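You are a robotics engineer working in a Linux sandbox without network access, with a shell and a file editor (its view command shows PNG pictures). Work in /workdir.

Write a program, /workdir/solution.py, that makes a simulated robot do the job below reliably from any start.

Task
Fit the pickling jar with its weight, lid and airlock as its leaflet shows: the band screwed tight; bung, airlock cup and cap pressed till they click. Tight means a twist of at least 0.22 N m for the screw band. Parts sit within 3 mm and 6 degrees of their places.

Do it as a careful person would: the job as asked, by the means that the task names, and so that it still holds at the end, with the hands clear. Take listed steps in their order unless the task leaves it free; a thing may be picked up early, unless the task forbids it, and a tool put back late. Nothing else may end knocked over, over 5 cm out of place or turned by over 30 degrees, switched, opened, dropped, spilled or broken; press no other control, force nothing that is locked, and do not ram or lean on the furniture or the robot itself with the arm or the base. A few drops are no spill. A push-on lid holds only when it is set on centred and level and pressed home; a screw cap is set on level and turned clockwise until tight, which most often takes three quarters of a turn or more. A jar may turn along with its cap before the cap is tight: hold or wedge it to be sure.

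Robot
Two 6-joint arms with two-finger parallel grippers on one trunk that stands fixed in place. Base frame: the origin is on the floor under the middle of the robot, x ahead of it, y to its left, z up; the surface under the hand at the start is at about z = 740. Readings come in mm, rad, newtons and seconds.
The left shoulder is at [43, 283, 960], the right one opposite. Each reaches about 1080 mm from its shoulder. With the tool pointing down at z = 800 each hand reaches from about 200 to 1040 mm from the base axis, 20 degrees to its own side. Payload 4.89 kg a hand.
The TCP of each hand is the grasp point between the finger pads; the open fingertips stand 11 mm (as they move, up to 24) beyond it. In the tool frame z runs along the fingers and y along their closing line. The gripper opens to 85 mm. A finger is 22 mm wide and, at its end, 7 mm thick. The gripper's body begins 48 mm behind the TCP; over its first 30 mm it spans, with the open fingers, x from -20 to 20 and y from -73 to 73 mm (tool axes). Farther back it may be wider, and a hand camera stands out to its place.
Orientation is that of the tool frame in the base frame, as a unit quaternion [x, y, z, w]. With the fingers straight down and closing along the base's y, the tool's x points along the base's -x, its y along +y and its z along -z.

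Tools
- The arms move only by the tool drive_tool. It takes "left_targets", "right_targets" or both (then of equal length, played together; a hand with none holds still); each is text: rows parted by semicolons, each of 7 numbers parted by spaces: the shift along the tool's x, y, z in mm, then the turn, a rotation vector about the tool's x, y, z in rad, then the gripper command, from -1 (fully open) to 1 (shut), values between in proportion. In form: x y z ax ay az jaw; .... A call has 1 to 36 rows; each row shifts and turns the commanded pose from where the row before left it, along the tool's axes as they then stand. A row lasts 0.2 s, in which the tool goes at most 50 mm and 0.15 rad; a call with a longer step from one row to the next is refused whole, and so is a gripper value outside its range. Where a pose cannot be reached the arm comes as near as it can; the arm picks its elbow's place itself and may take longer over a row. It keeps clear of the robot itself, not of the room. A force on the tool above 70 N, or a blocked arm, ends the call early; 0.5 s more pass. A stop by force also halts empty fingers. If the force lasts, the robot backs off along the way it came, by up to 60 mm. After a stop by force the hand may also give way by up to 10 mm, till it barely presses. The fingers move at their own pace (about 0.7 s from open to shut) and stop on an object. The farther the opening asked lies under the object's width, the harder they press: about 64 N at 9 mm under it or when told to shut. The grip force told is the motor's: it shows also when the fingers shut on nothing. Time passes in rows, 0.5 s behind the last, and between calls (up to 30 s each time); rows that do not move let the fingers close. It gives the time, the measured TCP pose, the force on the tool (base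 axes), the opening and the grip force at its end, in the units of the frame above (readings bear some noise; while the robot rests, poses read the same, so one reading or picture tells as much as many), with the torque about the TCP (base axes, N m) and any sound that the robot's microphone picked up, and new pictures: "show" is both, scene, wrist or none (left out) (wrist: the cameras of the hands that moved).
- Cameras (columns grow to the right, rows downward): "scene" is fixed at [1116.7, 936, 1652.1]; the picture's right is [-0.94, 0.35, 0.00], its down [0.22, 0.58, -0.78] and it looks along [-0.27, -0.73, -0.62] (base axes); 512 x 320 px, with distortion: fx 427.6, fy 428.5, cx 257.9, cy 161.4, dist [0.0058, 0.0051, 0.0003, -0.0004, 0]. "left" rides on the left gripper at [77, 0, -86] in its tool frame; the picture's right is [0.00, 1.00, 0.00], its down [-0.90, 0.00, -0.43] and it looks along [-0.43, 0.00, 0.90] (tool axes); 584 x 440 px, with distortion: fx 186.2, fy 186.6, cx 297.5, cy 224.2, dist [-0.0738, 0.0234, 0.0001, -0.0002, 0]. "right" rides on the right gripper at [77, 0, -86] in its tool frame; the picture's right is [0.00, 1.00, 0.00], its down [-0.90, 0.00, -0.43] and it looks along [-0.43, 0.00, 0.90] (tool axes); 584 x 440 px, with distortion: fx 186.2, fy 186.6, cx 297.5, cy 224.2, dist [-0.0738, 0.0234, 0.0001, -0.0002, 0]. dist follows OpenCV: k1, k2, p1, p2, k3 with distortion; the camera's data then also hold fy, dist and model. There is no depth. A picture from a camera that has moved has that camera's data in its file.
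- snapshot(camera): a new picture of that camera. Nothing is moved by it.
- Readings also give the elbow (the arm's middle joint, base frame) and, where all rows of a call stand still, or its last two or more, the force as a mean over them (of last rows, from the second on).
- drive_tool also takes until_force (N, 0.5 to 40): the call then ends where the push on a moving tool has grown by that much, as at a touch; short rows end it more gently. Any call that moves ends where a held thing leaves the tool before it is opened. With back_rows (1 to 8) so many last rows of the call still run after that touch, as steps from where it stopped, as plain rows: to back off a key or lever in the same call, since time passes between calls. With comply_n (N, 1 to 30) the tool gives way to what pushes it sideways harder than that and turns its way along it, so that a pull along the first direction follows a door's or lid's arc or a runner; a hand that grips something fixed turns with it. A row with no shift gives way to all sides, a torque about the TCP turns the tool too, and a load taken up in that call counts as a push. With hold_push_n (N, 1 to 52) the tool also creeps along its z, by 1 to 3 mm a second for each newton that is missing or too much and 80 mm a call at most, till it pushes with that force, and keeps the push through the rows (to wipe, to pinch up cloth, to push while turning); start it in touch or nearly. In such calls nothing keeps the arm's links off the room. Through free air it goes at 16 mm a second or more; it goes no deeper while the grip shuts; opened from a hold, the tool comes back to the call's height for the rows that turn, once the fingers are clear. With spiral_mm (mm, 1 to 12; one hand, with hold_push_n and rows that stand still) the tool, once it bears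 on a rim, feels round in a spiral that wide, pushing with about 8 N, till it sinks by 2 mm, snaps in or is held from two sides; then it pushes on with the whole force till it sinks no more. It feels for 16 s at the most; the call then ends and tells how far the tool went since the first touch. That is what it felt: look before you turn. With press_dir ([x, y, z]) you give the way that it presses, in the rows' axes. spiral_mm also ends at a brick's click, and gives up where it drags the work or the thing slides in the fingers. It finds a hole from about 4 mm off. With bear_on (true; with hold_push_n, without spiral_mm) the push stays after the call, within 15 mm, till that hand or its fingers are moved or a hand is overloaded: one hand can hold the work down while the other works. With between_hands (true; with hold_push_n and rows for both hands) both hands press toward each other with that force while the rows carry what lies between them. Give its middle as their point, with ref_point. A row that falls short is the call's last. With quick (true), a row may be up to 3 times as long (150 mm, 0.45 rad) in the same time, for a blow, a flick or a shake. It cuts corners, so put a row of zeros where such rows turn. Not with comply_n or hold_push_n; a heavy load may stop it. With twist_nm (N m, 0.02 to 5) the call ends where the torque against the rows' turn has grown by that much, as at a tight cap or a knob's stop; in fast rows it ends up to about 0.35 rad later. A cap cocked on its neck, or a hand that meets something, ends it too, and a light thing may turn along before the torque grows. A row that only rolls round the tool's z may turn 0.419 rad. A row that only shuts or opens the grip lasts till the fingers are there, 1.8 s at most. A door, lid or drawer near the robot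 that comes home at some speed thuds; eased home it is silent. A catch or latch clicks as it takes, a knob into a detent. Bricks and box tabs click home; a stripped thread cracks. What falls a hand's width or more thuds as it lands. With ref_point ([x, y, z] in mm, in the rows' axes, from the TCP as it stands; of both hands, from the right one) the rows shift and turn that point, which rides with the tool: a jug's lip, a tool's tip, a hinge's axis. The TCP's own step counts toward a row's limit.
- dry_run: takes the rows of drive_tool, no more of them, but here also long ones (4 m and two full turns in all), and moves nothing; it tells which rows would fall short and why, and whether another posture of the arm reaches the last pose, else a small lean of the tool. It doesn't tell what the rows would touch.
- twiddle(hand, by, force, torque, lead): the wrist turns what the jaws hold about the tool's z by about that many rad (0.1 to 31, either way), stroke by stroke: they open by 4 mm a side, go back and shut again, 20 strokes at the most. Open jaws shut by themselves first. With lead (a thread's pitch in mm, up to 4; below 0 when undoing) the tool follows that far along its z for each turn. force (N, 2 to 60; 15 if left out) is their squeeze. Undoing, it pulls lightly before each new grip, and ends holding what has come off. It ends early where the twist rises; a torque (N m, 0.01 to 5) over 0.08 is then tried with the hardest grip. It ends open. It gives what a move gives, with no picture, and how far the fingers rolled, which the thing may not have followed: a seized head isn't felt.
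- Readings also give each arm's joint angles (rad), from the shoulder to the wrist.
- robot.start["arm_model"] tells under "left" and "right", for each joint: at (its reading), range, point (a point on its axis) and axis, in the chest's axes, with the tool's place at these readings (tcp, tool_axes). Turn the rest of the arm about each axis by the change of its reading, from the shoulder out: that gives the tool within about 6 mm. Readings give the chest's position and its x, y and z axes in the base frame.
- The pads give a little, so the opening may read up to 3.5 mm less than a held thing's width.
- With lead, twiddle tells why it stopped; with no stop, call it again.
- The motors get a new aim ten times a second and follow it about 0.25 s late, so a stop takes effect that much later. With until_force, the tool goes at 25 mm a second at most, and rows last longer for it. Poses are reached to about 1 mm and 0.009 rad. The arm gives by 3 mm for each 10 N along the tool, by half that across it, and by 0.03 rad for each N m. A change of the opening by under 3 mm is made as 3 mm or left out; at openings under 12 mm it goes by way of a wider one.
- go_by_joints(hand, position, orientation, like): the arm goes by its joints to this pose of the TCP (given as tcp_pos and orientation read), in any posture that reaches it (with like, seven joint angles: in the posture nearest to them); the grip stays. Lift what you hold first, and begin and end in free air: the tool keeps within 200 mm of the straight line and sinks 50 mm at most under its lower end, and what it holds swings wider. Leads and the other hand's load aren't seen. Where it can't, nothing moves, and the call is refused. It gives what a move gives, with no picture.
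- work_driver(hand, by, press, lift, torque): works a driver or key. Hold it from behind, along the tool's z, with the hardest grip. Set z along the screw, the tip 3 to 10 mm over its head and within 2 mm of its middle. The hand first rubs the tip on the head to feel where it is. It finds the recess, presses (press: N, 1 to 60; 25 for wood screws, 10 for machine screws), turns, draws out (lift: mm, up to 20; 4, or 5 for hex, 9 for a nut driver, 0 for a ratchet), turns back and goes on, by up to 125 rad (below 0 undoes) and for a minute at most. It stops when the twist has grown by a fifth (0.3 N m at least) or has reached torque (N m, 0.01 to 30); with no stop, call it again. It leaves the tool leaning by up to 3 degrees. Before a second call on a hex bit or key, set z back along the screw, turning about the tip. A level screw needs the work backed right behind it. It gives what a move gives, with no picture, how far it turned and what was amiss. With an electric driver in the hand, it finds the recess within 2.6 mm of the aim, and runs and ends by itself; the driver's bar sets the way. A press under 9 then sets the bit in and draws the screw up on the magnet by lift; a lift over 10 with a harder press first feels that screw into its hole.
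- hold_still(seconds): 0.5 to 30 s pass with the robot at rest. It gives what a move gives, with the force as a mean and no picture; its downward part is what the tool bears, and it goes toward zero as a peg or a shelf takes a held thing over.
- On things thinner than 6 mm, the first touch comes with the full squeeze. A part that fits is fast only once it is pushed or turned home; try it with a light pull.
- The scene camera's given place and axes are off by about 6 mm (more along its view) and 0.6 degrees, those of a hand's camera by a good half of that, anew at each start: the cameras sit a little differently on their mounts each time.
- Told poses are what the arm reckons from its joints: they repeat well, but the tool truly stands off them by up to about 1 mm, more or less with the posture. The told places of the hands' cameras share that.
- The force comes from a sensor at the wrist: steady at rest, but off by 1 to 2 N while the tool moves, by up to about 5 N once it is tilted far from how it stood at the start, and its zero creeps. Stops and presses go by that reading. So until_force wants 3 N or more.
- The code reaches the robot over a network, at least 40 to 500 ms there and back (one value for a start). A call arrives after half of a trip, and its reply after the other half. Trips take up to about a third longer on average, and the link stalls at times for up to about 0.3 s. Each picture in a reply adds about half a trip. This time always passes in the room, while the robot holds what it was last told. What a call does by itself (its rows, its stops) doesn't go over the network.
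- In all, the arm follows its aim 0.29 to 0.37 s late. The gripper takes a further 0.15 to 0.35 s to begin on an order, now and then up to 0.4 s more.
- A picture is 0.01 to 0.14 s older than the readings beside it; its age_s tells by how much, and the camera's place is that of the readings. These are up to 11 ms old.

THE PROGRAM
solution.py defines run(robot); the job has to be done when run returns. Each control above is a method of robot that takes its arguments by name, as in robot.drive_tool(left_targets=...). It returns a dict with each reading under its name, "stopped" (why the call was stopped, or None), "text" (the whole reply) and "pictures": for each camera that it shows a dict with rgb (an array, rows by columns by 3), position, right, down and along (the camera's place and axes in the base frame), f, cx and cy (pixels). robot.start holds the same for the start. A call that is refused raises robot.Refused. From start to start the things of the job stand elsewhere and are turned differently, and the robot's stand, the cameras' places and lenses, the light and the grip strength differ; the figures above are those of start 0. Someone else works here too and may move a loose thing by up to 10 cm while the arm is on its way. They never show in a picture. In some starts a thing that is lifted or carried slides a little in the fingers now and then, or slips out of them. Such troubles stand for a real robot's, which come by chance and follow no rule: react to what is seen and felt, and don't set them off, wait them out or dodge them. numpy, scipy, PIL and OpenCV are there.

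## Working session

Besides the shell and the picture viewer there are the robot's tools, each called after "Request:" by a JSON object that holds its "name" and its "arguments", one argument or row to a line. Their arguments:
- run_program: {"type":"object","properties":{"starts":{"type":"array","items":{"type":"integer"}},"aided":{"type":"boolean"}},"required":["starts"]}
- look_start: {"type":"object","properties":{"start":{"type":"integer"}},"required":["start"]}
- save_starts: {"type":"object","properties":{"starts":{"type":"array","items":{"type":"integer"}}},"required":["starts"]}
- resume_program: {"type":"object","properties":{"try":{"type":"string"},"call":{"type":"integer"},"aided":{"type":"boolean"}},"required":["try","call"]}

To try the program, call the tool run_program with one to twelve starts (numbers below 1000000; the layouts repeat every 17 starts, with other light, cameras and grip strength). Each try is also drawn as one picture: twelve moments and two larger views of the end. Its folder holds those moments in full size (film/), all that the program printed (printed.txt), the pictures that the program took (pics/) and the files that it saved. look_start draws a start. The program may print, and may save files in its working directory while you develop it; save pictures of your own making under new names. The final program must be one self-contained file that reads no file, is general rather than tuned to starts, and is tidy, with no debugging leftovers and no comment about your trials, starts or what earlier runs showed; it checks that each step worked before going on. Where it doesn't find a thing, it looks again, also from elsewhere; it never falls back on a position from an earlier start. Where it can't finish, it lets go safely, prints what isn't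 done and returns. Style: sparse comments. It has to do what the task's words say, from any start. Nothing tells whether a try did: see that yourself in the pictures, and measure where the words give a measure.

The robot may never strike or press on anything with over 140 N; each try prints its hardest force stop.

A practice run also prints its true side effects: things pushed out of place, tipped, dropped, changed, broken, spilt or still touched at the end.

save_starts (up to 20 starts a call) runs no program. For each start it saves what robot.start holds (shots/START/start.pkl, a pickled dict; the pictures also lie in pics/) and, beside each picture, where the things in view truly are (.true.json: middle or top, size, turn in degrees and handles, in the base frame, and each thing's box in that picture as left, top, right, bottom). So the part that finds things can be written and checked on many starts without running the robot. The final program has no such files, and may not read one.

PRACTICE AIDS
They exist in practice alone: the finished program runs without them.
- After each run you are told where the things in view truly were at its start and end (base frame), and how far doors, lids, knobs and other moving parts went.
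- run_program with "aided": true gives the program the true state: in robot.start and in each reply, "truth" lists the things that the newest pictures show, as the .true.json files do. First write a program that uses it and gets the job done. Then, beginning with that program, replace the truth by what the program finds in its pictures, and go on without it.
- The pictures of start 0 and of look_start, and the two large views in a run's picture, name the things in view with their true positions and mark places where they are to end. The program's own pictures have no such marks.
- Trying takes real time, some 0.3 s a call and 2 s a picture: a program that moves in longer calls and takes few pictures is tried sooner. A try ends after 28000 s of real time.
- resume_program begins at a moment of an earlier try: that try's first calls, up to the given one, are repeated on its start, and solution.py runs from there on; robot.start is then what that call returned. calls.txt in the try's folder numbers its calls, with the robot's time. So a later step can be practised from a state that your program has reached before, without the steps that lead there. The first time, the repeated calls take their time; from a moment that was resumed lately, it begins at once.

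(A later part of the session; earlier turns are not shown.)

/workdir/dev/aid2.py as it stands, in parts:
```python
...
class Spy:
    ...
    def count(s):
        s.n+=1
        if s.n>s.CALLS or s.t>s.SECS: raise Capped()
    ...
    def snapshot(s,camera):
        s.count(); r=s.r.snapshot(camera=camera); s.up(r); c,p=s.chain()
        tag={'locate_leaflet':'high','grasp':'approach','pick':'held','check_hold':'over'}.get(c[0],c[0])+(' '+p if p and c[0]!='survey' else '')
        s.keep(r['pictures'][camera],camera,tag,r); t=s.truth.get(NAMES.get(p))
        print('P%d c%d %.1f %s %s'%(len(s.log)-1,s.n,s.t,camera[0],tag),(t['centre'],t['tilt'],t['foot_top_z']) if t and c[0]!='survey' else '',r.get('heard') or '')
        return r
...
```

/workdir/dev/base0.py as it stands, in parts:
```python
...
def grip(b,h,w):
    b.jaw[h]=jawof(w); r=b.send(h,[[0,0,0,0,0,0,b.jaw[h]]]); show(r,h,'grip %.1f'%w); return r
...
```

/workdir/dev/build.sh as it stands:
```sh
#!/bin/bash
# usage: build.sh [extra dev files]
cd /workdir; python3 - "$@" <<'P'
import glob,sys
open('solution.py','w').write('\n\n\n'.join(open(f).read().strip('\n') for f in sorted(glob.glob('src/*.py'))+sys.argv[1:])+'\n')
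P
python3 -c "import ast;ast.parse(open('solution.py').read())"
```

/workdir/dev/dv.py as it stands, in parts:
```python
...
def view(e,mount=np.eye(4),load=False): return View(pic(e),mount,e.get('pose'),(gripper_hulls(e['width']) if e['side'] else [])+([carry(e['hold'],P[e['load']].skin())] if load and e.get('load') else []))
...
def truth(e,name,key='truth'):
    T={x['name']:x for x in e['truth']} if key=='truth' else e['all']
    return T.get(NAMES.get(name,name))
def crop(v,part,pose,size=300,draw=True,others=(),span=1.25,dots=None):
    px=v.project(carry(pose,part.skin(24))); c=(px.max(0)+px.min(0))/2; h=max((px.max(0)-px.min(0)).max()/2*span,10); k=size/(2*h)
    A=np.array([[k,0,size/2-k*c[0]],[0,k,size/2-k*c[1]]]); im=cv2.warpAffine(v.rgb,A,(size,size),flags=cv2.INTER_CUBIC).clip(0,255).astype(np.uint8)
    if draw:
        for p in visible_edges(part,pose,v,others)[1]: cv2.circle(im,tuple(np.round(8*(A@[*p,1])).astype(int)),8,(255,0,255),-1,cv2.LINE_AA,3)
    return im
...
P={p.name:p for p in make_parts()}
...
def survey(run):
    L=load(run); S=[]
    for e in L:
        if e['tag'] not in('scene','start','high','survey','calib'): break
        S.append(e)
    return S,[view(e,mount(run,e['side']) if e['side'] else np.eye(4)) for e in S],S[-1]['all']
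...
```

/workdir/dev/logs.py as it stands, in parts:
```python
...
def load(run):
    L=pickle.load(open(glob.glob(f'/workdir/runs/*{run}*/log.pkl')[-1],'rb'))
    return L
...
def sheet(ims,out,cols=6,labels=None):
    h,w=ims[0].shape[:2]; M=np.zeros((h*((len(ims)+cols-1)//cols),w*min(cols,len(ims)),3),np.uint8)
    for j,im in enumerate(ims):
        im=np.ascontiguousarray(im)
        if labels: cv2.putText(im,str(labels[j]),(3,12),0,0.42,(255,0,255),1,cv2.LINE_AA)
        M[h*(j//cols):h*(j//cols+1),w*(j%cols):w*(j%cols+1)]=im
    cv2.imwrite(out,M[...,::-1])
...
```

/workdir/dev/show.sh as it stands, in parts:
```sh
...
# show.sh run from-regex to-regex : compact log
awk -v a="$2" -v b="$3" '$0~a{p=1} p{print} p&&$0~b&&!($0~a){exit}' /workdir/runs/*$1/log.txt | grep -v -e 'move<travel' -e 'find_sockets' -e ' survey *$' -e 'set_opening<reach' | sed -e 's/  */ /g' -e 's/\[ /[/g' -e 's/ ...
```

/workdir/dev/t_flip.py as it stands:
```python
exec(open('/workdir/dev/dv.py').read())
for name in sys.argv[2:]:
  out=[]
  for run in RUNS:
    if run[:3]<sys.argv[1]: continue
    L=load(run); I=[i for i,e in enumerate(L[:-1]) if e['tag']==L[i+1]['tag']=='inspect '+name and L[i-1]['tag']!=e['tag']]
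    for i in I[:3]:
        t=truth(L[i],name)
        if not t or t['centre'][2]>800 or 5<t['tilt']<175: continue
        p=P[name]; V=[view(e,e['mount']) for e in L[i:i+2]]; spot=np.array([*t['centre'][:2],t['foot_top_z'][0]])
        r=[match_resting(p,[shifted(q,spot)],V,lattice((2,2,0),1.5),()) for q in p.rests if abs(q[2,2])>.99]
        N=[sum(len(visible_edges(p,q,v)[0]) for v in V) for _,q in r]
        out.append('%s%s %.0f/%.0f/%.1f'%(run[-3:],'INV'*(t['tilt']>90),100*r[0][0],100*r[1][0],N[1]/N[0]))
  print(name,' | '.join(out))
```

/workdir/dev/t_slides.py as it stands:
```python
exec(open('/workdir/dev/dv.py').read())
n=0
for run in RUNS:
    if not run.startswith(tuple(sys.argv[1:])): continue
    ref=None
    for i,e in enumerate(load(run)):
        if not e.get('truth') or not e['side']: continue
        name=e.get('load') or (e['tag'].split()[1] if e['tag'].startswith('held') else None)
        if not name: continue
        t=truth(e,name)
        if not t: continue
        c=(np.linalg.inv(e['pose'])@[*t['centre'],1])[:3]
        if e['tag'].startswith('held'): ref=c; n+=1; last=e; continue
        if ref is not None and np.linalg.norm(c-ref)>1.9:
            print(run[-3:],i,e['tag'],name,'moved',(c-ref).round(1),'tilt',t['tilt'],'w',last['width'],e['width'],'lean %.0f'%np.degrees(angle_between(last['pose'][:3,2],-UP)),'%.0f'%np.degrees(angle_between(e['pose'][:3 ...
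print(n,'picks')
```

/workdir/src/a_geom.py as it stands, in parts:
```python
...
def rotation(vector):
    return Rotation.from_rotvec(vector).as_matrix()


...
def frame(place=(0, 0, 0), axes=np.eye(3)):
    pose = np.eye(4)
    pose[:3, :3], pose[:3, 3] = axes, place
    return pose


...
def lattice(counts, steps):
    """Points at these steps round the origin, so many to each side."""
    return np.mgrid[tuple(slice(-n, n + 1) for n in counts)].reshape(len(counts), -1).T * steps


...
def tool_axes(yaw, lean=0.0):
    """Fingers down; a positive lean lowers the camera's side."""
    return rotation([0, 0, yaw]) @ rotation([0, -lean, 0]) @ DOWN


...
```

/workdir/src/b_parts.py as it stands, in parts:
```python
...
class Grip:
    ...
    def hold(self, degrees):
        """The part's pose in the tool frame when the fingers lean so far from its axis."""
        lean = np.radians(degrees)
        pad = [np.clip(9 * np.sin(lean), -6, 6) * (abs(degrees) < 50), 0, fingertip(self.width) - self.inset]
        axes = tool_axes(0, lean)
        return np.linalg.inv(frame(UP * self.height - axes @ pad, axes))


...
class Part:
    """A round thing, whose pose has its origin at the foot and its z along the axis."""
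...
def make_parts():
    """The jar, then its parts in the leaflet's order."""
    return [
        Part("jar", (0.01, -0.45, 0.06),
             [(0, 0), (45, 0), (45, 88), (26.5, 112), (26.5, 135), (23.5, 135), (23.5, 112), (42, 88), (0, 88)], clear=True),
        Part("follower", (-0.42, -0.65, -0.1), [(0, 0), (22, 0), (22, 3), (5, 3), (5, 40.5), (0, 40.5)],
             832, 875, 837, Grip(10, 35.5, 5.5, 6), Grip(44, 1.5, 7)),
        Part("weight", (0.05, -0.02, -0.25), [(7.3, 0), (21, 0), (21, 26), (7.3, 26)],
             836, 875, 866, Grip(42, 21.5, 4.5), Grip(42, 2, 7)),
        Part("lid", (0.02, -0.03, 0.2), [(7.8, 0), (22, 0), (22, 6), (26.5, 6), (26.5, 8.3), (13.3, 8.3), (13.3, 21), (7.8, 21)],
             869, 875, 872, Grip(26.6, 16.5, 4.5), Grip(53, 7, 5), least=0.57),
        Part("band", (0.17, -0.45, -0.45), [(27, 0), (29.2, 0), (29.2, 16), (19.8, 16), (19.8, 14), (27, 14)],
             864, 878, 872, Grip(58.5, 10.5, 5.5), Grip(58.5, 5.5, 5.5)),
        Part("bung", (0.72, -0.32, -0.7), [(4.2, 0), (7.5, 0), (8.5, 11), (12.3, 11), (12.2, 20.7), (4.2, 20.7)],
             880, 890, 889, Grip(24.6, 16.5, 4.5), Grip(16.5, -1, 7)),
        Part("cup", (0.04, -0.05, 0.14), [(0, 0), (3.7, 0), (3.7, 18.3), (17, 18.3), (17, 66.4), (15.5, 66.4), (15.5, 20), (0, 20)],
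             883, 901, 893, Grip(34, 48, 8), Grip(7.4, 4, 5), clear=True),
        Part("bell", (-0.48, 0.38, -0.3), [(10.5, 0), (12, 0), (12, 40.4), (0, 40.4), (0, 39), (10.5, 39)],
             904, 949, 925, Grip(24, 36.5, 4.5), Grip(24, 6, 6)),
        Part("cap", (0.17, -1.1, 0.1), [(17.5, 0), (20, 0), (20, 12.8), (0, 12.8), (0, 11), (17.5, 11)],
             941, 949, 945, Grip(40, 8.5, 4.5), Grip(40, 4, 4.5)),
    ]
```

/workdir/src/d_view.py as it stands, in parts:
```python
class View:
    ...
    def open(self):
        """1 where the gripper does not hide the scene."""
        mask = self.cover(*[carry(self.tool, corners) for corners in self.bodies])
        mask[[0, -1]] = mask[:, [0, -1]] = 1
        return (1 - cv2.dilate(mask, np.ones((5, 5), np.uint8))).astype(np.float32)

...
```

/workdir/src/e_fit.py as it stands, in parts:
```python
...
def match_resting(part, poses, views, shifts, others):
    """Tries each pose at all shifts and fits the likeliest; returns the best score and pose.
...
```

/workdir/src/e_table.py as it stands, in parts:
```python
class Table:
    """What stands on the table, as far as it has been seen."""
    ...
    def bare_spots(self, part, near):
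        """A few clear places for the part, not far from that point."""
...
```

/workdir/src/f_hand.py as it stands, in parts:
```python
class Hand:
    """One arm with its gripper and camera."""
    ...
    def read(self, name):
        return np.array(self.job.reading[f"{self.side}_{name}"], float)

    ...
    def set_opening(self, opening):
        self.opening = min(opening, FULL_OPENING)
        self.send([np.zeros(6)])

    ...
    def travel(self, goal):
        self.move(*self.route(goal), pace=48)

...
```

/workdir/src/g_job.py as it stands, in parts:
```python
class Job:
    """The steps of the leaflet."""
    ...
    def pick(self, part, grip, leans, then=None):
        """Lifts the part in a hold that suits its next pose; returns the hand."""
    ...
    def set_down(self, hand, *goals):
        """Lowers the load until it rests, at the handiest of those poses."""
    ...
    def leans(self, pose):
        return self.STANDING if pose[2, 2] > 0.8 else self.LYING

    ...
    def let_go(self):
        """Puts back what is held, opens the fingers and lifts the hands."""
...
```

```bash
cd /workdir && grep -n -e MESS -e Trying -e stock -e FITTED -e '   insp' runs/017_start306/log.txt | sed -e 's/  */ /g' | cut -c1-150 | head -90
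```

```text
49: stock jar [832.7 -33.1 807.5] tilt 0 ERR [-0.3 -1.1 0.5] 0
50: stock follower [ 839.1 -185.2 766.2] tilt 0 ERR [ 0.1 -1.2 0.2] 0
51: stock weight [ 732.1 -359.8 753. ] tilt 0 ERR [ 0.1 -1.8 0. ] 0
52: stock lid [ 757. -180.3 756.5] tilt 0 ERR [-0. -1.3 0.5] 0
53: stock band [ 867. -278.2 754. ] tilt 0 ERR [-0. -1.2 0. ] 0
54: stock bung [905.1 109.5 756.4] tilt 0 ERR [ 0.1 -0.5 0.4] 0
55: stock cup [743.8 214. 763. ] tilt 90 ERR [-1.2 -0. 0. ] -0
56: stock bell [828.3 127.4 766.2] tilt 0 ERR [ 0.3 -0.6 0.2] 0
57: stock cap [991.3 228. 746.4] tilt 0 ERR [ 0.3 -1. 0.4] 0
58:MESS follower
65: insp 2 follower [ 839.3 -185. 766.2] tilt 0 ERR [ 0.3 -1. 0.2] 0 mz -4.6
97:MESS lid
105: insp 2 lid [ 757.5 -179.9 756.5] tilt 0 ERR [ 0.5 -0.9 0.5] 0 mz -4.7
136:MESS band
144: insp 2 band [ 867. -278.1 754. ] tilt 0 ERR [-0. -1.1 0. ] 0 mz -4.3
173:MESS bung
180: insp 2 bung [905.8 109.1 756.4] tilt 0 ERR [ 0.8 -0.9 0.4] 0 mz 2.8
208:Trying again: MESS the bung left the fingers
210:MESS bell
218: insp 2 bell [828.8 127.6 766.2] tilt 0 ERR [ 0.8 -0.4 0.2] 0 mz 2.7
247:MESS cap
255: insp 2 cap [991. 227.7 746.4] tilt 0 ERR [ 0. -1.3 0.4] 0 mz 2.7
321: stock jar [832.7 -33.6 807.5] tilt 0 ERR [-0.3 -1.6 0.5] 0
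322: stock follower [839.8 190.5 758.9] tilt 114 ERR [-0.2 -0.5 -0.1] -2
323: stock weight [680.8 299.9 750.3] tilt 7 ERR [-51.2 657.9 -2.7] 7
324: stock lid [ 732.2 -359.6 750.5] tilt 180 ERR [ 52.2 -660.6 0.5] 0
325: stock band [769.8 130.8 754. ] tilt 180 ERR [ 0.8 -0.2 0. ] 0
326: stock bung [ 838.9 -245.8 758.3] tilt 91 ERR [ 0.9 -0.8 0.3] 1
327: stock cup [744.3 213.8 763. ] tilt 90 ERR [-0.7 -0.2 0. ] -0
328: stock bell [ 640.3 -253.4 752. ] tilt 90 ERR [ 0.3 -1.4 0. ] -0
329: stock cap [ 849.6 -191.3 752.4] tilt 180 ERR [-0.4 -1.3 0.4] 0
336: insp 2 follower [840.9 191. 758.9] tilt 114 ERR [ 0.9 0. -0.1] -2 mz 3.1
343: insp 2 follower [840.3 191.2 758.9] tilt 114 ERR [ 0.3 0.2 -0.1] -2 mz 3.3
365:Trying again: the right hand missed the follower.
377: insp 2 follower [840.5 190.8 758.9] tilt 114 ERR [ 0.5 -0.2 -0.1] -2 mz 3.3
384: insp 2 follower [839.9 190.7 758.9] tilt 114 ERR [-0.1 -0.3 -0.1] -2 mz 3.4
419: insp 2 follower [ 777.9 -210.4 766.2] tilt 0 ERR [-0.1 -1.4 0.2] 0 mz -3.7
438: insp 2 jar [832.5 -33.5 807.5] tilt 0 ERR [-0.5 -1.5 0.5] 0 mz -3.7
448:FITTED follower 848.0
456: insp 2 weight [683.9 302.1 753. ] tilt 0 ERR [-48.1 660.1 0. ] 0 mz 4.7
463:Trying again: the weight has been moved.
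471: insp 2 weight [681.5 300.5 750.8] tilt 8 ERR [-50.5 658.5 -2.2] 8 mz 4.7
478:Trying again: the weight has been moved.
486: insp 2 weight [680.1 301.2 753. ] tilt 0 ERR [-51.9 659.2 0. ] 0 mz 2.8
504: insp 2 jar [832.9 -32.3 807.5] tilt 0 ERR [-0.1 -0.3 0.5] 0 mz 2.8
520: insp 2 weight [832.4 -29.3 849. ] tilt 0 ERR [100.4 328.7 96. ] 0 mz 2.8
528: insp 2 jar [833. -33.1 807.5] tilt 0 ERR [-0. -1.1 0.5] 0 mz -3.7
531:Trying again: the fingers met something at the jar.
538: insp 2 weight [839.3 -28.4 849. ] tilt 0 ERR [107.3 329.6 96. ] 0 mz -3.7
544: insp 2 weight [841.3 -22.3 849. ] tilt 0 ERR [109.3 335.7 96. ] 0 mz -3.7
545:Trying again: no hand can get at the weight.
552: insp 2 weight [839.9 -22.5 849. ] tilt 0 ERR [107.9 335.5 96. ] 0 mz -3.7
553:Trying again: no hand can get at the weight.
560: insp 2 weight [839.9 -22.9 849. ] tilt 0 ERR [107.9 335.1 96. ] 0 mz -3.7
561:Trying again: no hand can get at the weight.
568: insp 2 weight [839.6 -28.1 849. ] tilt 0 ERR [107.6 329.9 96. ] 0 mz -3.7
574: insp 2 weight [841.4 -22.1 849. ] tilt 0 ERR [109.4 335.9 96. ] 0 mz -3.7
575:Trying again: no hand can get at the weight.
```

```bash
cd /workdir && grep -n -e MESS -e Trying -e stock -e FITTED -e '   insp' runs/017_start316/log.txt | sed -e 's/  */ /g' | cut -c1-120 | head -110
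```

```text
49: stock jar [762.3 -28.6 807.5] tilt 0 ERR [0.3 0.4 0.5] 0
50: stock follower [ 798.1 -182.8 766.2] tilt 0 ERR [0.1 0.2 0.2] 0
51: stock weight [ 733.5 -292.4 759. ] tilt 0 ERR [ 0.5 -0.4 0. ] 0
52: stock lid [ 723.4 -183.3 756.5] tilt 0 ERR [ 0.4 -0.3 0.5] 0
53: stock band [ 817.3 -276.9 754. ] tilt 0 ERR [0.3 0.1 0. ] 0
54: stock bung [690.2 219. 756.4] tilt 0 ERR [ 0.2 -1. 0.4] 0
55: stock cup [895.1 166. 757. ] tilt 90 ERR [ 0.1 -0. 0. ] -0
56: stock bell [738.4 181.1 766.2] tilt 0 ERR [ 0.4 -0.9 0.2] 0
57: stock cap [810. 201.7 752.4] tilt 0 ERR [-0. -1.3 0.4] 0
58:MESS follower
65: insp 2 follower [ 798.6 -182.5 766.2] tilt 0 ERR [0.6 0.5 0.2] 0 mz -0.3
95:MESS lid
103:Trying again: MESS the lid is not where it was
105:MESS band
112: insp 2 band [ 817.7 -276.4 754. ] tilt 0 ERR [0.7 0.6 0. ] 0 mz -0.4
135:Trying again: MESS the left hand missed the band
142:MESS bung
150: insp 2 bung [683.9 215.2 756.4] tilt 0 ERR [ 0.9 -0.8 0.4] 0 mz 6.5
164:Trying again: MESS the bung left the fingers
165:MESS bell
172: insp 2 bell [733.1 178.8 766.2] tilt 0 ERR [ 0.1 -0.2 0.2] 0 mz 6.0
185:Trying again: MESS no clear way for the left arm
192:MESS cap
199: insp 2 cap [804. 201.2 752.4] tilt 0 ERR [-0. -0.8 0.4] 0 mz 5.9
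267: stock jar [762.3 -28.9 807.5] tilt 0 ERR [0.3 0.1 0.5] 0
268: stock follower [753.6 230.2 758.9] tilt 114 ERR [-0.4 -1.8 -0.1] -2
269: stock weight [ 733.5 -292.5 759. ] tilt 0 ERR [ 0.5 -0.5 0. ] 0
270: stock lid [ 803.5 -172.9 756.5] tilt 0 ERR [0.5 0.1 0.5] 0
271: stock band [ 818.8 -276.3 754. ] tilt 0 ERR [ 0.8 -0.3 0. ] 0
272: stock bung [600.6 414. 752.3] tilt 91 ERR [ 0.6 -1. 0.3] 1
273: stock cup [895.1 166. 757. ] tilt 90 ERR [ 0.1 -0. 0. ] -0
274: stock bell [733.5 178.9 766.2] tilt 180 ERR [-0.5 -1.1 0.2] 180
275: stock cap None
282: insp 2 follower [754.2 230.6 758.9] tilt 114 ERR [ 0.2 -1.4 -0.1] -2 mz 6.3
289: insp 2 follower [753.6 230.9 758.9] tilt 114 ERR [-0.4 -1.1 -0.1] -2 mz 6.3
325: insp 2 follower [ 730.7 -209.9 766.2] tilt 0 ERR [0.7 0.1 0.2] 0 mz 0.1
346: insp 2 jar [762. -28.8 807.5] tilt 0 ERR [0. 0.2 0.5] 0 mz 0.1
359:FITTED follower 574.4
366: insp 2 weight [ 733.3 -292.7 759. ] tilt 0 ERR [ 0.3 -0.7 0. ] 0 mz -0.4
387: insp 2 jar [762.3 -28.9 807.5] tilt 0 ERR [0.3 0.1 0.5] 0 mz -0.4
404: insp 2 weight [764.5 -28.7 849. ] tilt 0 ERR [-0.5 0.3 0. ] 0 mz -0.4
411: insp 2 jar [762.1 -29. 807.5] tilt 0 ERR [0.1 0. 0.5] 0 mz -0.4
439: insp 2 weight [763.1 -29.1 849. ] tilt 0 ERR [ 0.1 -0.1 0. ] 0 mz -0.4
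441:FITTED weight 655.1
448: insp 2 lid [ 804. -173. 756.5] tilt 0 ERR [ 1. -0. 0.5] 0 mz -0.3
453:Trying again: the fingers met something at the lid.
461: insp 2 lid [ 803.9 -173.3 756.5] tilt 0 ERR [ 0.9 -0.3 0.5] 0 mz -0.3
479: insp 2 jar [762.5 -29.7 807.5] tilt 0 ERR [ 0.5 -0.7 0.5] 0 mz -0.3
496: insp 2 lid [763.1 -29.1 880. ] tilt 0 ERR [ 1.1 -0.1 1. ] 0 mz -0.3
497:FITTED lid 706.5
504: insp 2 band [ 819.5 -276.5 754. ] tilt 0 ERR [ 0.5 -0.5 0. ] 0 mz -0.1
522: insp 2 lid [763.2 -28.8 879.5] tilt 0 ERR [1.2 0.2 0.5] 0 mz -0.1
537: insp 2 band [763. -29.6 877.4] tilt 0 ERR [1. 0.4 0.4] 0 mz -0.1
544: insp 2 band [762.8 -29.4 877.3] tilt 0 ERR [0.8 0.6 0.3] 0 mz -0.1
578: insp 2 band [763.1 -29.6 871.7] tilt 0 ERR [ 0.1 -0.6 -0.3] 0 mz -0.1
579:FITTED band 813.3
587: insp 2 bung [600.1 414.9 752.3] tilt 91 ERR [ 0.1 -0.1 0.3] 1 mz 6.4
603:Trying again: the bung left the fingers.
640: stock jar [763.1 -29.5 807.5] tilt 0 ERR [ 0.1 -0.5 0.5] 0
641: stock follower [763.1 -29.5 852.2] tilt 0 ERR [-0.9 -0.5 0.2] 0
642: stock weight [763.1 -29.5 849. ] tilt 0 ERR [-0.9 -0.5 0. ] 0
643: stock lid [763.1 -29.5 879.5] tilt 0 ERR [ 0.1 -0.5 0.5] 0
644: stock band [763.1 -29.5 872. ] tilt 0 ERR [ 0.1 -0.5 0. ] 0
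645: stock bung [688. 233.2 758.3] tilt 91 ERR [ 0. -0.8 0.3] 1
646: stock cup [895.2 166.1 757. ] tilt 90 ERR [0.2 0.1 0. ] -0
647: stock bell [733.2 178.7 766.2] tilt 180 ERR [-0.8 -1.3 0.2] 180
648: stock cap [ 819.6 -201.9 752.4] tilt 180 ERR [ 0.6 -0.9 0.4] 0
655: insp 2 bung [688.4 234.4 758.3] tilt 91 ERR [0.4 0.4 0.3] 1 mz -0.3
673: insp 2 lid [764.1 -28.6 879.5] tilt 0 ERR [1.1 0.4 0.5] 0 mz -0.3
799:Trying again: the bung does not go in.
812: insp 2 bung [691.9 238.8 758.3] tilt 91 ERR [-0.1 0.8 0.3] 1 mz -0.6
833: insp 2 lid [764.1 -28.7 879.5] tilt 0 ERR [1.1 0.3 0.5] 0 mz -0.6
848: insp 2 bung [764.7 -31.2 896.8] tilt 8 ERR [ 0.7 -0.2 -0.2] -4 mz -0.6
855: insp 2 bung [764. -31. 897.4] tilt 8 ERR [0. 0. 0.4] -4 mz -0.6
879: insp 2 bung [764.2 -29.1 890.5] tilt 0 ERR [0.2 0.9 0.5] 0 mz -0.6
880:FITTED bung 1150.6
888: insp 2 cup [895.4 164.7 757. ] tilt 90 ERR [ 0.4 -1.3 0. ] -0 mz 6.4
906: insp 2 bung [763.7 -30.1 890.4] tilt 0 ERR [-0.3 -0.1 0.4] 0 mz 6.4
924: insp 2 cup [763.7 -29. 918.6] tilt 0 ERR [-0.3 0. 1.6] 0 mz 6.4
932: insp 2 cup [764.3 -29. 917.2] tilt 0 ERR [ 0.3 -0. 0.2] 0 mz -0.6
955: insp 2 cup [764.5 -29.3 915.8] tilt 0 ERR [ 0.5 0.7 -0.2] 0 mz -0.6
956:FITTED cup 1257.8
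963: insp 2 bell [733.9 179.3 766.2] tilt 0 ERR [-0.1 -0.7 0.2] 0 mz 6.1
970: insp 2 bell [734. 179.2 766.2] tilt 0 ERR [-0. -0.8 0.2] 0 mz 5.9
991: insp 2 cup [763.6 -30.1 916.2] tilt 0 ERR [-0.4 -0.1 0.2] 0 mz 5.9
1006: insp 2 bell [763.8 -28.8 924. ] tilt 0 ERR [-0.2 0.2 -1. ] 0 mz 5.9
1007:FITTED bell 1315.9
1014: insp 2 cap [ 820.1 -200.9 752.4] tilt 180 ERR [1.1 0.1 0.4] 0 mz -0.8
1021: insp 2 cap [ 820.1 -200.9 752.4] tilt 180 ERR [1.1 0.1 0.4] 0 mz -1.0
1056: insp 2 cap [759.2 179.9 752.4] tilt 0 ERR [ 0.2 -0.1 0.4] 0 mz 5.8
1074: insp 2 cup [764. -29.7 916.2] tilt 0 ERR [-0. 0.3 0.2] 0 mz 5.8
1092: insp 2 cap [763.6 -29.7 949.8] tilt 6 ERR [-0.4 0.3 0.8] 6 mz 5.8
1099: insp 2 cap [764. -30. 949.] tilt 0 ERR [ 0. -0. 0.] 0 mz 5.8
1115: insp 2 cap [763.9 -30.1 947.4] tilt 0 ERR [-0.1 -0.1 -0.6] 0 mz 5.8
1116:FITTED cap 1462.8
```

```bash
cd /workdir && f(){ sed -n "$2p" runs/017_start$1/log.txt | sed -e 's/  */ /g' -e 's/\[ /[/g' -e 's/ \]/]/g' -e 's/stopped in row.*: the/STOP/' | cut -c1-150; echo; }; f 306 195,209; f 306 352,365; f 316 126,135; f 316 158,164; f 316 179,185; f 316 449,453; f 316 590,603
```

```text
 c156 366.6 l move<pick<mess [902.4 109.3 826.8] F [-0.2 1.2 0.6] T-0.07 w18.4/18 q-2.93 
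 c157 374.8 l move<travel<park [572.8 509.3 1085.2] F [0.2 0.4 -0.3] T0.01 w18.4/18 q-0.74 
 c158 376.4 l move<travel<park [519.7 518.6 1091.5] F [0.1 0.6 -0.1] T0.01 w18.4/19 q-0.50 
 c159 378.1 r set_opening<pass_over<mess [520.4 -520.1 1089.] F [-0.7 0.2 -1.] T0.01 w28.0/0 q-0.51 
 c160 382.6 l move<travel<pass_over [680.2 0.9 1150.4] F [-1.8 -0.2 2.7] T0.21 w18.4/18 q-1.46 
 c161 388.0 r move<travel<pass_over [582. -148.9 1121.2] F [-2. -2.2 1.9] T-0.05 w28.0/0 q-0.99 
 c162 390.1 r move<pass_over<mess [647.8 -67.3 1132.3] F [-2.3 -2.5 2.5] T-0.06 w28.0/0 q-1.04 
 c163 393.0 r pass_over<mess<_s [662.8 -47.7 1135.] F [-2.3 -2.8 2.2] T-0.04 w28.0/0 q-1.05 
 c164 395.3 r set_opening<close_on<pass_over [662.5 -47.5 1135.2] F [-1.9 -3.1 2.4] T-0.02 w11.2/27 q-1.05 
 c165 396.8 l set_opening<pass_over<mess [680.3 1. 1150.4] F [-2. -0.5 3.2] T0.21 w36.0/0 q-1.46 
 c166 399.1 l move<pass_over<mess [712. 102.6 1226.5] F [-1.8 -2.2 2.1] T0.13 w36.0/0 q-1.70 
 c167 403.2 l move<travel<park [520.3 519.2 1090.4] F [0.1 -0.3 0.1] T-0.01 w36.0/0 q-0.51 
 c168 409.4 r move<travel<set_down [808.2 -231.8 828.7] F [-0.7 -1.8 1.7] T0.12 w6.0/0 q-1.51 STOP held 
Trying again: MESS the bung left the fingers
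 c169 411.1 r shift<let_go<mess [807.6 -231.7 873.7] F [-0.6 -2. 0.8] T0.12 w6.0/0 q-1.51 

 c282 689.8 l set_opening<close_on<grasp [852.4 203.3 781.6] F [-0.1 0.8 0.9] T0.00 w43.2/64 q0.88 
P66 c283 689.8 l held follower ([840.0, 191.0, 758.0], 115, [726.0, 791.0]) 
 M confirm follower 0.77 [839.8 191.2 758.9] tilt 114 ERR [-0.2 0.2 0.9] -1
 c284 692.0 l move<pick<stand_up [852.9 203.9 826.3] F [-0.7 0.1 -0.5] T0.00 w43.2/57 q0.88 
 c285 696.5 l move<travel<park [519.6 519.8 1091.] F [0.3 0. 0.1] T0.00 w43.2/65 q-0.50 
 c286 698.6 r set_opening<pass_over<stand_up [520.3 -518.6 1090.8] F [-0.4 0.2 -0.1] T0.00 w16.4/0 q-0.50 
 c287 704.1 l move<travel<pass_over [782. 1.8 1148.6] F [-1.8 -0.8 3.5] T0.20 w43.2/65 q0.50 
 c288 707.9 r move<travel<pass_over [654.4 -135.9 1171.] F [-1.3 -2.4 1.8] T0.04 w16.4/0 q0.51 
 c289 710.0 r move<pass_over<stand_up [719.8 -57.8 1143.] F [-1.7 -2.9 1.4] T0.02 w16.4/0 q0.59 
 c290 712.8 r pass_over<stand_up<lay_clear [732.8 -44.2 1138.9] F [-1.3 -2.6 0.5] T-0.01 w16.4/0 q0.60 STOP forc 
 c291 714.3 r set_opening<pass_over<stand_up [732.7 -44.4 1139.2] F [-1.6 -2.3 1.3] T0.00 w21.2/0 q0.60 
 c292 716.6 r move<pass_over<stand_up [651.5 -141. 1171.7] F [-1.3 -2. 1.] T0.01 w21.2/0 q0.50 
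 c293 720.4 r move<travel<park [518.6 -519.9 1091.2] F [-0.3 0.1 -0.6] T-0.01 w21.2/0 q-0.51 
Trying again: the right hand missed the follower.

 c98 199.4 l set_opening<pass_over<mess [519.8 520.1 1089.] F [0.5 -0.1 -0.1] T0.02 w69.6/0 q-0.51 
 c99 204.7 r move<travel<pass_over [781.8 -0.3 1051.7] F [1.3 1.5 -1.2] T0.19 w58.0/66 q2.20 
 c100 210.1 l move<travel<pass_over [695.3 130.3 1012.8] F [2.1 0.1 2.8] T-0.19 w69.6/0 q-0.25 
 c101 212.0 l move<pass_over<mess [753.9 46.2 1032.9] F [2.4 0.1 2.8] T-0.21 w69.6/0 q-0.32 
 c102 215.0 l pass_over<mess<_s [767.9 26.3 1036.9] F [2.4 0.1 2.6] T-0.22 w69.6/0 q-0.32 
 c103 216.3 l set_opening<close_on<pass_over [767.8 26.3 1038.] F [1.7 0.3 2.] T-0.15 w48.9/0 q-0.32 
 c104 217.9 l set_opening<pass_over<mess [767.8 26.3 1038.] F [2. -0.1 2.9] T-0.16 w69.6/0 q-0.32 
 c105 220.1 l move<pass_over<mess [694.1 130.6 1014.1] F [2. 0. 2.6] T-0.17 w69.6/0 q-0.23 
 c106 225.6 l move<travel<park [520.5 520.3 1091.1] F [0.5 -0.2 -0.3] T0.03 w69.6/0 q-0.50 
Trying again: MESS the left hand missed the band

 c123 260.9 l move<settle<grasp [687.4 215.2 781.4] F [0.6 -0.1 -0.5] T0.01 w35.6/0 q0.09 
 c124 263.1 l set_opening<close_on<grasp [687.4 215.2 781.8] F [0.5 0.2 -0.5] T0.00 w17.6/21 q0.09 
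P34 c125 263.1 l held bung ([683.0, 216.0, 757.0], 1, [746.0, 767.0]) 
 M confirm bung 0.41 [683.6 215. 756.3] tilt 0 ERR [0.6 -1. -0.7] -1
 c126 264.9 l move<pick<mess [687.4 215.4 827.2] F [0.6 0. -1.] T-0.02 w17.6/21 q0.09 
 c127 268.6 l move<travel<park [519.1 518.3 1090.1] F [0.4 -0.2 0.2] T0.00 w14.0/0 q-0.50 STOP held thud
Trying again: MESS the bung left the fingers

 c136 284.4 l grasp<pick<mess [733. 178.8 803.] F [0.1 -0.2 0.5] T0.00 w35.1/0 q-0.54 
 c137 285.3 l move<settle<grasp [733.1 179. 802.1] F [0.2 0. 0.5] T0.01 w35.1/0 q-0.55 
 c138 286.9 l set_opening<close_on<grasp [733.2 179.1 802.3] F [0.4 0.1 0.7] T0.01 w24.4/68 q-0.55 
P38 c139 286.9 l held bell ([733.0, 180.0, 767.0], 0, [746.0, 787.0]) 
 M confirm bell 0.68 [733.1 179.2 766.2] tilt 0 ERR [0.1 -0.8 -0.8] 0
 c140 288.7 l move<pick<mess [733.1 179. 847.] F [0.4 -0.4 0.] T-0.02 w24.4/68 q-0.55 
Trying again: MESS no clear way for the left arm

 M find_sockets wide socket 0.28 [813.1 -207.2 751.3] tilt 0
 M find_sockets tall socket 0.57 [804. -173.2 753.9] tilt 0
 c350 664.8 r move<travel<reach_for [804.2 -173.2 827.3] F [1.2 -0.1 0.] T0.02 w37.7/0 q0.33 
 c351 666.9 r grasp<pick<fetch [803.6 -173.2 799.5] F [0.8 -0.2 1.7] T0.03 w37.7/1 q0.33 STOP force 
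Trying again: the fingers met something at the lid.

 c455 830.5 l move<travel<reach_for [606.8 400.8 813.4] F [0.8 0.7 -0.9] T0.04 w35.6/0 q1.85 
 c456 832.2 l grasp<pick<fetch [607.2 399.9 789.9] F [0.9 0.4 -0.7] T0.06 w35.6/0 q1.86 
P113 c457 832.2 l approach bung ([600.0, 415.0, 752.0], 90, [735.0, 768.0]) 
 M confirm bung 0.87 [600. 414.9 752.3] tilt 91 ERR [0. -0.1 0.3] 1
 c458 835.0 l grasp<pick<fetch [607.3 399.9 768.9] F [0.5 0.8 -0.7] T0.03 w35.6/0 q1.85 
 c459 836.0 l move<settle<grasp [607.4 399.9 768.9] F [0.6 0.7 -1.1] T0.03 w35.6/0 q1.85 
 c460 837.0 l move<settle<grasp [606.3 400. 769.1] F [0.6 0.5 -0.8] T0.03 w35.6/0 q1.85 
 c461 837.9 l move<settle<grasp [607.1 400.3 768.9] F [0.2 0.5 2.6] T0.06 w35.6/0 q1.85 
 c462 839.5 l set_opening<close_on<grasp [607.3 400. 768.6] F [0.7 0.7 -0.7] T0.06 w17.2/16 q1.85 
P114 c463 839.5 l held bung ([600.0, 415.0, 752.0], 90, [737.0, 767.0]) 
 M confirm bung 0.67 [600.6 416.3 752.3] tilt 91 ERR [0.6 1.3 0.3] 1
 c464 841.3 l move<pick<fetch [607.2 400.2 813.8] F [0.2 0.8 -1.2] T0.01 w17.2/16 q1.86 
 c465 844.9 l move<travel<inspect [664.6 220.6 869.6] F [1.2 0.2 -0.6] T-0.06 w14.4/0 q1.06 STOP held 
Trying again: the bung left the fingers.
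```

```bash
cd /workdir && export OMP_NUM_THREADS=1 OPENBLAS_NUM_THREADS=1; python3 - <<'P'
exec(open('/workdir/dev/dv.py').read())
L=load('017_start306'); ims=[]; p=P['lid']
I=[i for i,e in enumerate(L) if e['tag'] in('inspect weight','approach weight')][:6]
for i in I:
    e=L[i]; t=truth(e,'lid'); v=view(e,e['mount']); q=frame((*t['centre'][:2],761),rotation([np.pi,0,0]))
    if i==I[0]:
        r=match_resting(p,[q],[v,view(L[i+1],e['mount'])],lattice((2,2,0),1.5),()); print(r,t); q0=r[1]
    ims.append(crop(v,p,q0,260,False)); 
ims+=[crop(view(L[i],L[i]['mount']),p,q0,260,True) for i in I[:2]]
sheet(ims,'v/m1.png',4)
P
```

```text
(np.float64(0.9354075995306257), array([[  1.  ,  -0.03,  -0.02, 681.17],
       [ -0.03,  -1.  ,  -0.07, 300.48],
       [ -0.02,   0.07,  -1.  , 760.52],
       [  0.  ,   0.  ,   0.  ,   1.  ]])) {'name': 'pickling lid', 'centre': [680.0, 301.0, 750.0], 'size': [53.0, 53.0, 21.0], 'yaw': 44.0, 'tilt': 180, 'foot_top_z': [740.0, 761.0]}
```

View /workdir/v/m1.png

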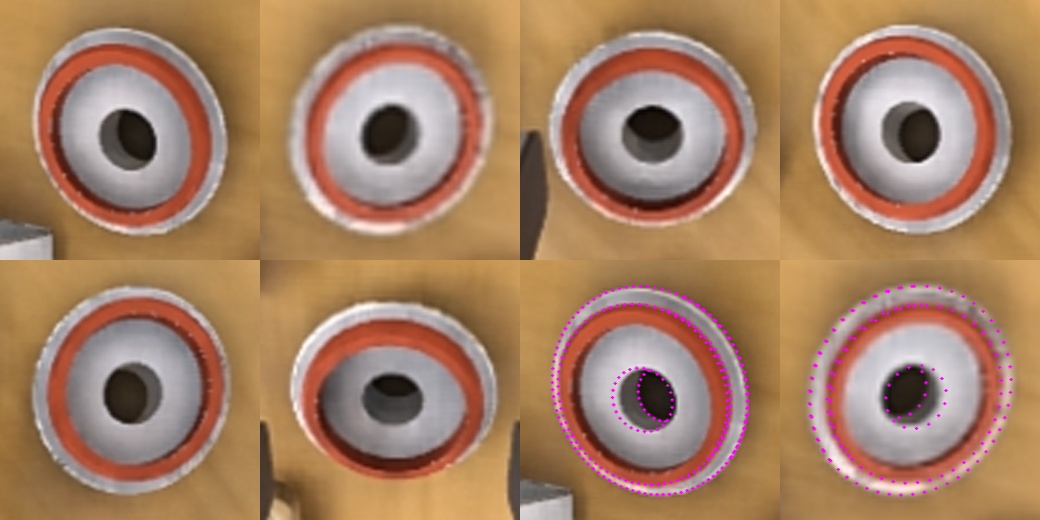

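```bash
cd /workdir && export OMP_NUM_THREADS=1 OPENBLAS_NUM_THREADS=1; for r in runs/01[4-7]*; do echo -n "${r:5} "; grep -A12 'held bung' $r/log.txt | grep -o 'w[0-9.]*/[0-9]*' | uniq | head -5| tr '\n' ' '; grep -h 'left the fingers' $r/log.txt | head -3 | tr '\n' ' '; echo; done; python3 dev/t_slides.py 014 015 016 017 | cut -c1-130
```

```text
014_start204 
014_start205 
014_start206 
014_start207 
014_start208 
014_start209 
014_start210 
014_start211 
014_start212 
014_start213 
014_start216 Trying again: the bell left the fingers 
014_start218 
015_start307 
016_start306 w18.0/16 w18.0/15 w22.8/47 w23.2/48 
016_start308 w18.3/17 w18.3/18 w23.1/38 w24.3/47 
016_start312 w18.1/14 w18.1/15 w18.1/14 w21.7/31 w23.2/40 Trying again: the follower left the fingers. Trying again: the bung left the fingers. 
016_start313 w17.9/15 w17.9/16 w17.9/15 w23.2/41 
016_start315 w18.0/14 w18.0/13 w22.8/47 w23.2/47 
016_start316 w18.1/20 w18.1/19 w24.4/78 
016_start317 w18.4/19 w22.7/42 w24.8/63 
016_start318 w17.9/13 w17.9/14 w17.9/13 w17.9/14 w21.6/26 Trying again: the cap left the fingers. 
016_start319 w17.5/16 w24.3/57 
016_start320 w18.1/16 w18.1/15 w18.1/16 w23.2/35 w24.8/46 
016_start321 w18.9/18 w18.9/17 w24.8/39 
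016_start322 w17.5/18 w16.8/16 w17.8/18 
017_start306 w18.4/18 w18.4/19 w28.0/0 w18.4/18 w28.0/0 Trying again: MESS the bung left the fingers 
017_start316 w17.6/21 w14.0/0 w35.1/0 w17.2/16 w14.4/0 Trying again: MESS the bung left the fingers Trying again: the bung left the fingers. 
208 81 screw jar band moved [ 0.7 -0.2 -5.8] tilt 0 w 58.9 58.4 lean 0 0 t 57
208 95 screw jar band moved [-0.4 -0.2 -1.9] tilt 0 w 58.9 58.4 lean 0 2 t 108
208 110 screw jar band moved [ 0.7  0.  -1.8] tilt 0 w 58.9 58.4 lean 0 4 t 164
208 124 screw jar band moved [ 0.3  0.4 -2.2] tilt 0 w 58.9 58.4 lean 0 6 t 213
208 132 screw jar band moved [-0.8  0.1 -1.9] tilt 0 w 58.9 58.4 lean 0 7 t 244
208 138 screw jar band moved [ 0.5 -0.8 -1.7] tilt 0 w 58.9 58.4 lean 0 7 t 265
208 147 screw jar band moved [-1.1  0.6 -1.8] tilt 0 w 58.9 58.4 lean 0 8 t 298
208 156 screw jar band moved [-0.1 -0.2 -1.9] tilt 0 w 58.9 58.4 lean 0 8 t 329
208 297 screw jar band moved [ 0.4  0.6 -3.2] tilt 0 w 58.9 57.9 lean 0 0 t 4
208 302 screw jar band moved [ 0.  -0.8 -1.9] tilt 0 w 58.9 57.9 lean 0 1 t 26
208 315 screw jar band moved [-0.1  0.  -1.9] tilt 0 w 58.9 57.9 lean 0 2 t 80
208 327 screw jar band moved [-0.2  0.6 -1.9] tilt 0 w 58.9 57.6 lean 0 3 t 128
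208 342 screw jar band moved [ 0.2 -0.3 -1.9] tilt 0 w 58.9 57.6 lean 0 5 t 190
208 353 screw jar band moved [-1.1 -0.1 -1.8] tilt 0 w 58.9 57.6 lean 0 6 t 236
208 376 screw jar band moved [-0.4  0.  -2. ] tilt 0 w 58.9 57.6 lean 0 8 t 331
208 395 screw jar band moved [-1.1  0.4 -1.5] tilt 0 w 58.9 57.6 lean 0 11 t 417
208 415 screw jar band moved [-0.6 -0.5 -1.8] tilt 0 w 58.9 57.6 lean 0 14 t 502
208 512 screw jar band moved [-2.1  0.3 -0.4] tilt 0 w 58.9 57.6 lean 0 17 t 940
216 104 screw jar band moved [-1.2 -0.9 -6.9] tilt 0 w 58.9 58.4 lean 0 0 t 51
218 65 inspect lid band moved [ 0.8 -0.2 -5.1] tilt 0 w 58.1 58.1 lean 0 0 t 7
218 98 over band band moved [ 0.5  0.5 -2.4] tilt 2 w 58.7 58.4 lean 10 10 t 10
218 112 inspect lid band moved [-0.3 -0.1 -2.2] tilt 1 w 58.1 58.1 lean 10 10 t 7
308 110 over cup cup moved [ 0.6 -0.6 -1.7] tilt 3 w 33.3 33.3 lean 28 60 t 21
308 132 over cup cup moved [-0.6 -1.4 -1.2] tilt 3 w 33.3 33.3 lean 28 60 t 48
312 134 over band band moved [ 0.8 -0.4 -3.7] tilt 0 w 58.0 58.0 lean 0 1 t 11
315 55 inspect lid band moved [-0.1  1.2 -3.3] tilt 2 w 58.8 58.8 lean 10 10 t 7
315 111 over cap cap moved [-1.4  0.1  1.5] tilt 0 w 40.0 40.0 lean 0 0 t 11
316 28 over follower follower moved [ 0.5 -0.   5.1] tilt 0 w 9.9 9.7 lean 0 0 t 23
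318 111 inspect cup bell moved [ 0.1 -0.7 -5.8] tilt 0 w 24.4 23.7 lean 0 0 t 4
318 130 inspect cup cap moved [ -1.   -1.7 -45.2] tilt 8 w 40.0 38.9 lean 0 0 t 6
320 73 over band band moved [-0.3  0.2 -2.4] tilt 0 w 58.8 58.8 lean 0 0 t 16
322 69 inspect lid bung moved [-0.3 -0.1 -3.6] tilt 0 w 17.5 16.8 lean 0 0 t 5
322 97 inspect cup bell moved [0.4 0.  1.9] tilt 0 w 24.5 24.5 lean 0 0 t 6
306 90 inspect jar weight moved [429.8 596.2 229.8] tilt 0 w 44.0 44.0 lean 10 10 t 6
306 91 inspect jar weight moved [-730.2  111.9  -49.4] tilt 0 w 44.0 44.0 lean 10 0 t 11
306 92 over weight weight moved [662.3 -66.8  34.5] tilt 0 w 44.0 44.0 lean 10 10 t 19
316 137 over bung bung moved [-1.9  0.8 -2. ] tilt 2 w 17.2 21.6 lean 10 90 t 14
316 150 over bung bung moved [-2.1  0.  -1. ] tilt 0 w 17.2 23.2 lean 10 90 t 86
174 picks
```

```bash
cd /workdir && python3 - <<'P'
def sub(f,a,b):
    s=open(f).read(); assert s.count(a)==1,(f,a,s.count(a)); open(f,'w').write(s.replace(a,b))
sub('src/b_parts.py',"""        Part("lid", (0.02, -0.03, 0.2), [(7.8, 0), (22, 0), (22, 6), (26.5, 6), (26.5, 8.3), (13.3, 8.3), (13.3, 21), (7.8, 21)],""",
"""        Part("lid", (0.02, -0.03, 0.2),
             [(7.8, 6), (18.5, 6), (18.5, 0), (22, 0), (22, 6), (26.5, 6), (26.5, 8.3), (13.3, 8.3), (13.3, 21), (7.8, 21)],""")
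P
cat > dev/x_bung.py <<'P'
def run(robot):
    np.set_printoptions(suppress=True,precision=1,linewidth=200)
    job=Job(robot); job.survey(); part=job.bung; S=[10]; out=[]
    def close_on(h,grip):
        h.grip=grip; h.set_opening(max(grip.width-S[0],0)); return True
    Hand.close_on=close_on; Table.confirm=lambda *a:True; Table.find_sockets=lambda *a:None
    def true(h):
        r=robot.snapshot(camera=h.side); t=[t for t in r['truth'] if t['name']=='rubber bung']
        return t[0] if t else None
    real_inspect=Job.inspect
    for k in range(27):
        S[0]=(4.5,10,25)[k%3]; line='s%g'%S[0]
        try:
            hand=job.pick(part,part.grip,job.leans(part.pose)); line+=' w%.1f/%.0f l%.0f'%(hand.read('grip_width'),hand.read('grip_force'),np.degrees(part.tilt))
            ref=(hand.hold@[0,0,part.height/2,1])[:3]
            for place,yaw in (((760,150,960),1.2),((830,330,880),-.8),((760,120,990),.6)):
                hand.travel(frame(np.multiply(place,[1,hand.sign,1]),tool_axes(yaw)))
            t=true(hand); line+=' %s t%d w%.1f'%((np.linalg.inv(hand.pose)@[*t['centre'],1])[:3]-ref,t['tilt'],hand.read('grip_width'))
            job.set_down(hand,*[frame(s) for s in job.table.bare_spots(part,(800,350,740))])
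            Job.inspect=lambda s,h,p,a: []
        except Trouble as e:
            line+=' '+str(e); Job.inspect=real_inspect
            try:
                job.let_go(); job.survey()
            except Trouble as e: line+=' '+str(e)
            if part.pose is None: print(line); break
        print(line)
P
dev/build.sh dev/x_bung.py; export OMP_NUM_THREADS=1 OPENBLAS_NUM_THREADS=1; python3 - <<'P'
exec(open('/workdir/dev/dv.py').read())
L=load('017_start306'); I=[i for i,e in enumerate(L) if e['tag'] in('inspect weight',)][:6]; V=[view(L[i],L[i]['mount']) for i in I]
for r in (17.5,18,18.5,19):
  for z in (5,6):
    p=Part('lid',None,[(7.8,z),(r,z),(r,0),(22,0),(22,6),(26.5,6),(26.5,8.3),(13.3,8.3),(13.3,21),(7.8,21)],grip=1)
    s,q=match_resting(p,[frame((680,301,761),rotation([np.pi,0,0]))],V[:2],lattice((2,2,0),1.5),()); print(r,z,round(s,2),q[:3,3],q[:3,2])
P
python3 dev/t_flip.py 016 lid
```

```text
17.5 5 0.95 [681.18 300.35 760.76] [-0.02 -0.06 -1.  ]
17.5 6 0.94 [681.12 300.39 760.78] [-0.01 -0.06 -1.  ]
18 5 0.95 [681.08 300.08 760.99] [-0.01 -0.04 -1.  ]
18 6 0.95 [681.06 300.09 761.14] [-0.01 -0.04 -1.  ]
18.5 5 0.95 [681.04 299.93 760.57] [-0.01 -0.03 -1.  ]
18.5 6 0.95 [680.99 299.93 760.86] [-0.01 -0.03 -1.  ]
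19 5 0.95 [681.09 300.1  759.99] [-0.03 -0.06 -1.  ]
19 6 0.94 [681.02 300.27 760.19] [-0.02 -0.06 -1.  ]
lid 306 86/58/1.8 | 308 85/57/1.8 | 312 88/74/1.7 | 312 88/57/1.8 | 313 92/62/1.8 | 315 93/60/1.9 | 316 14/15/1.9 | 316 90/59/1.8 | 317 88/56/1.8 | 318 91/61/1.9 | 319 86/59/1.8 | 320 77/53/1.8 | 321 90/62/1.8 | 322 88/56/1.8 | 306 90/59/1.8 | 316 44/33/1.9 | 316 74/43/1.9
```

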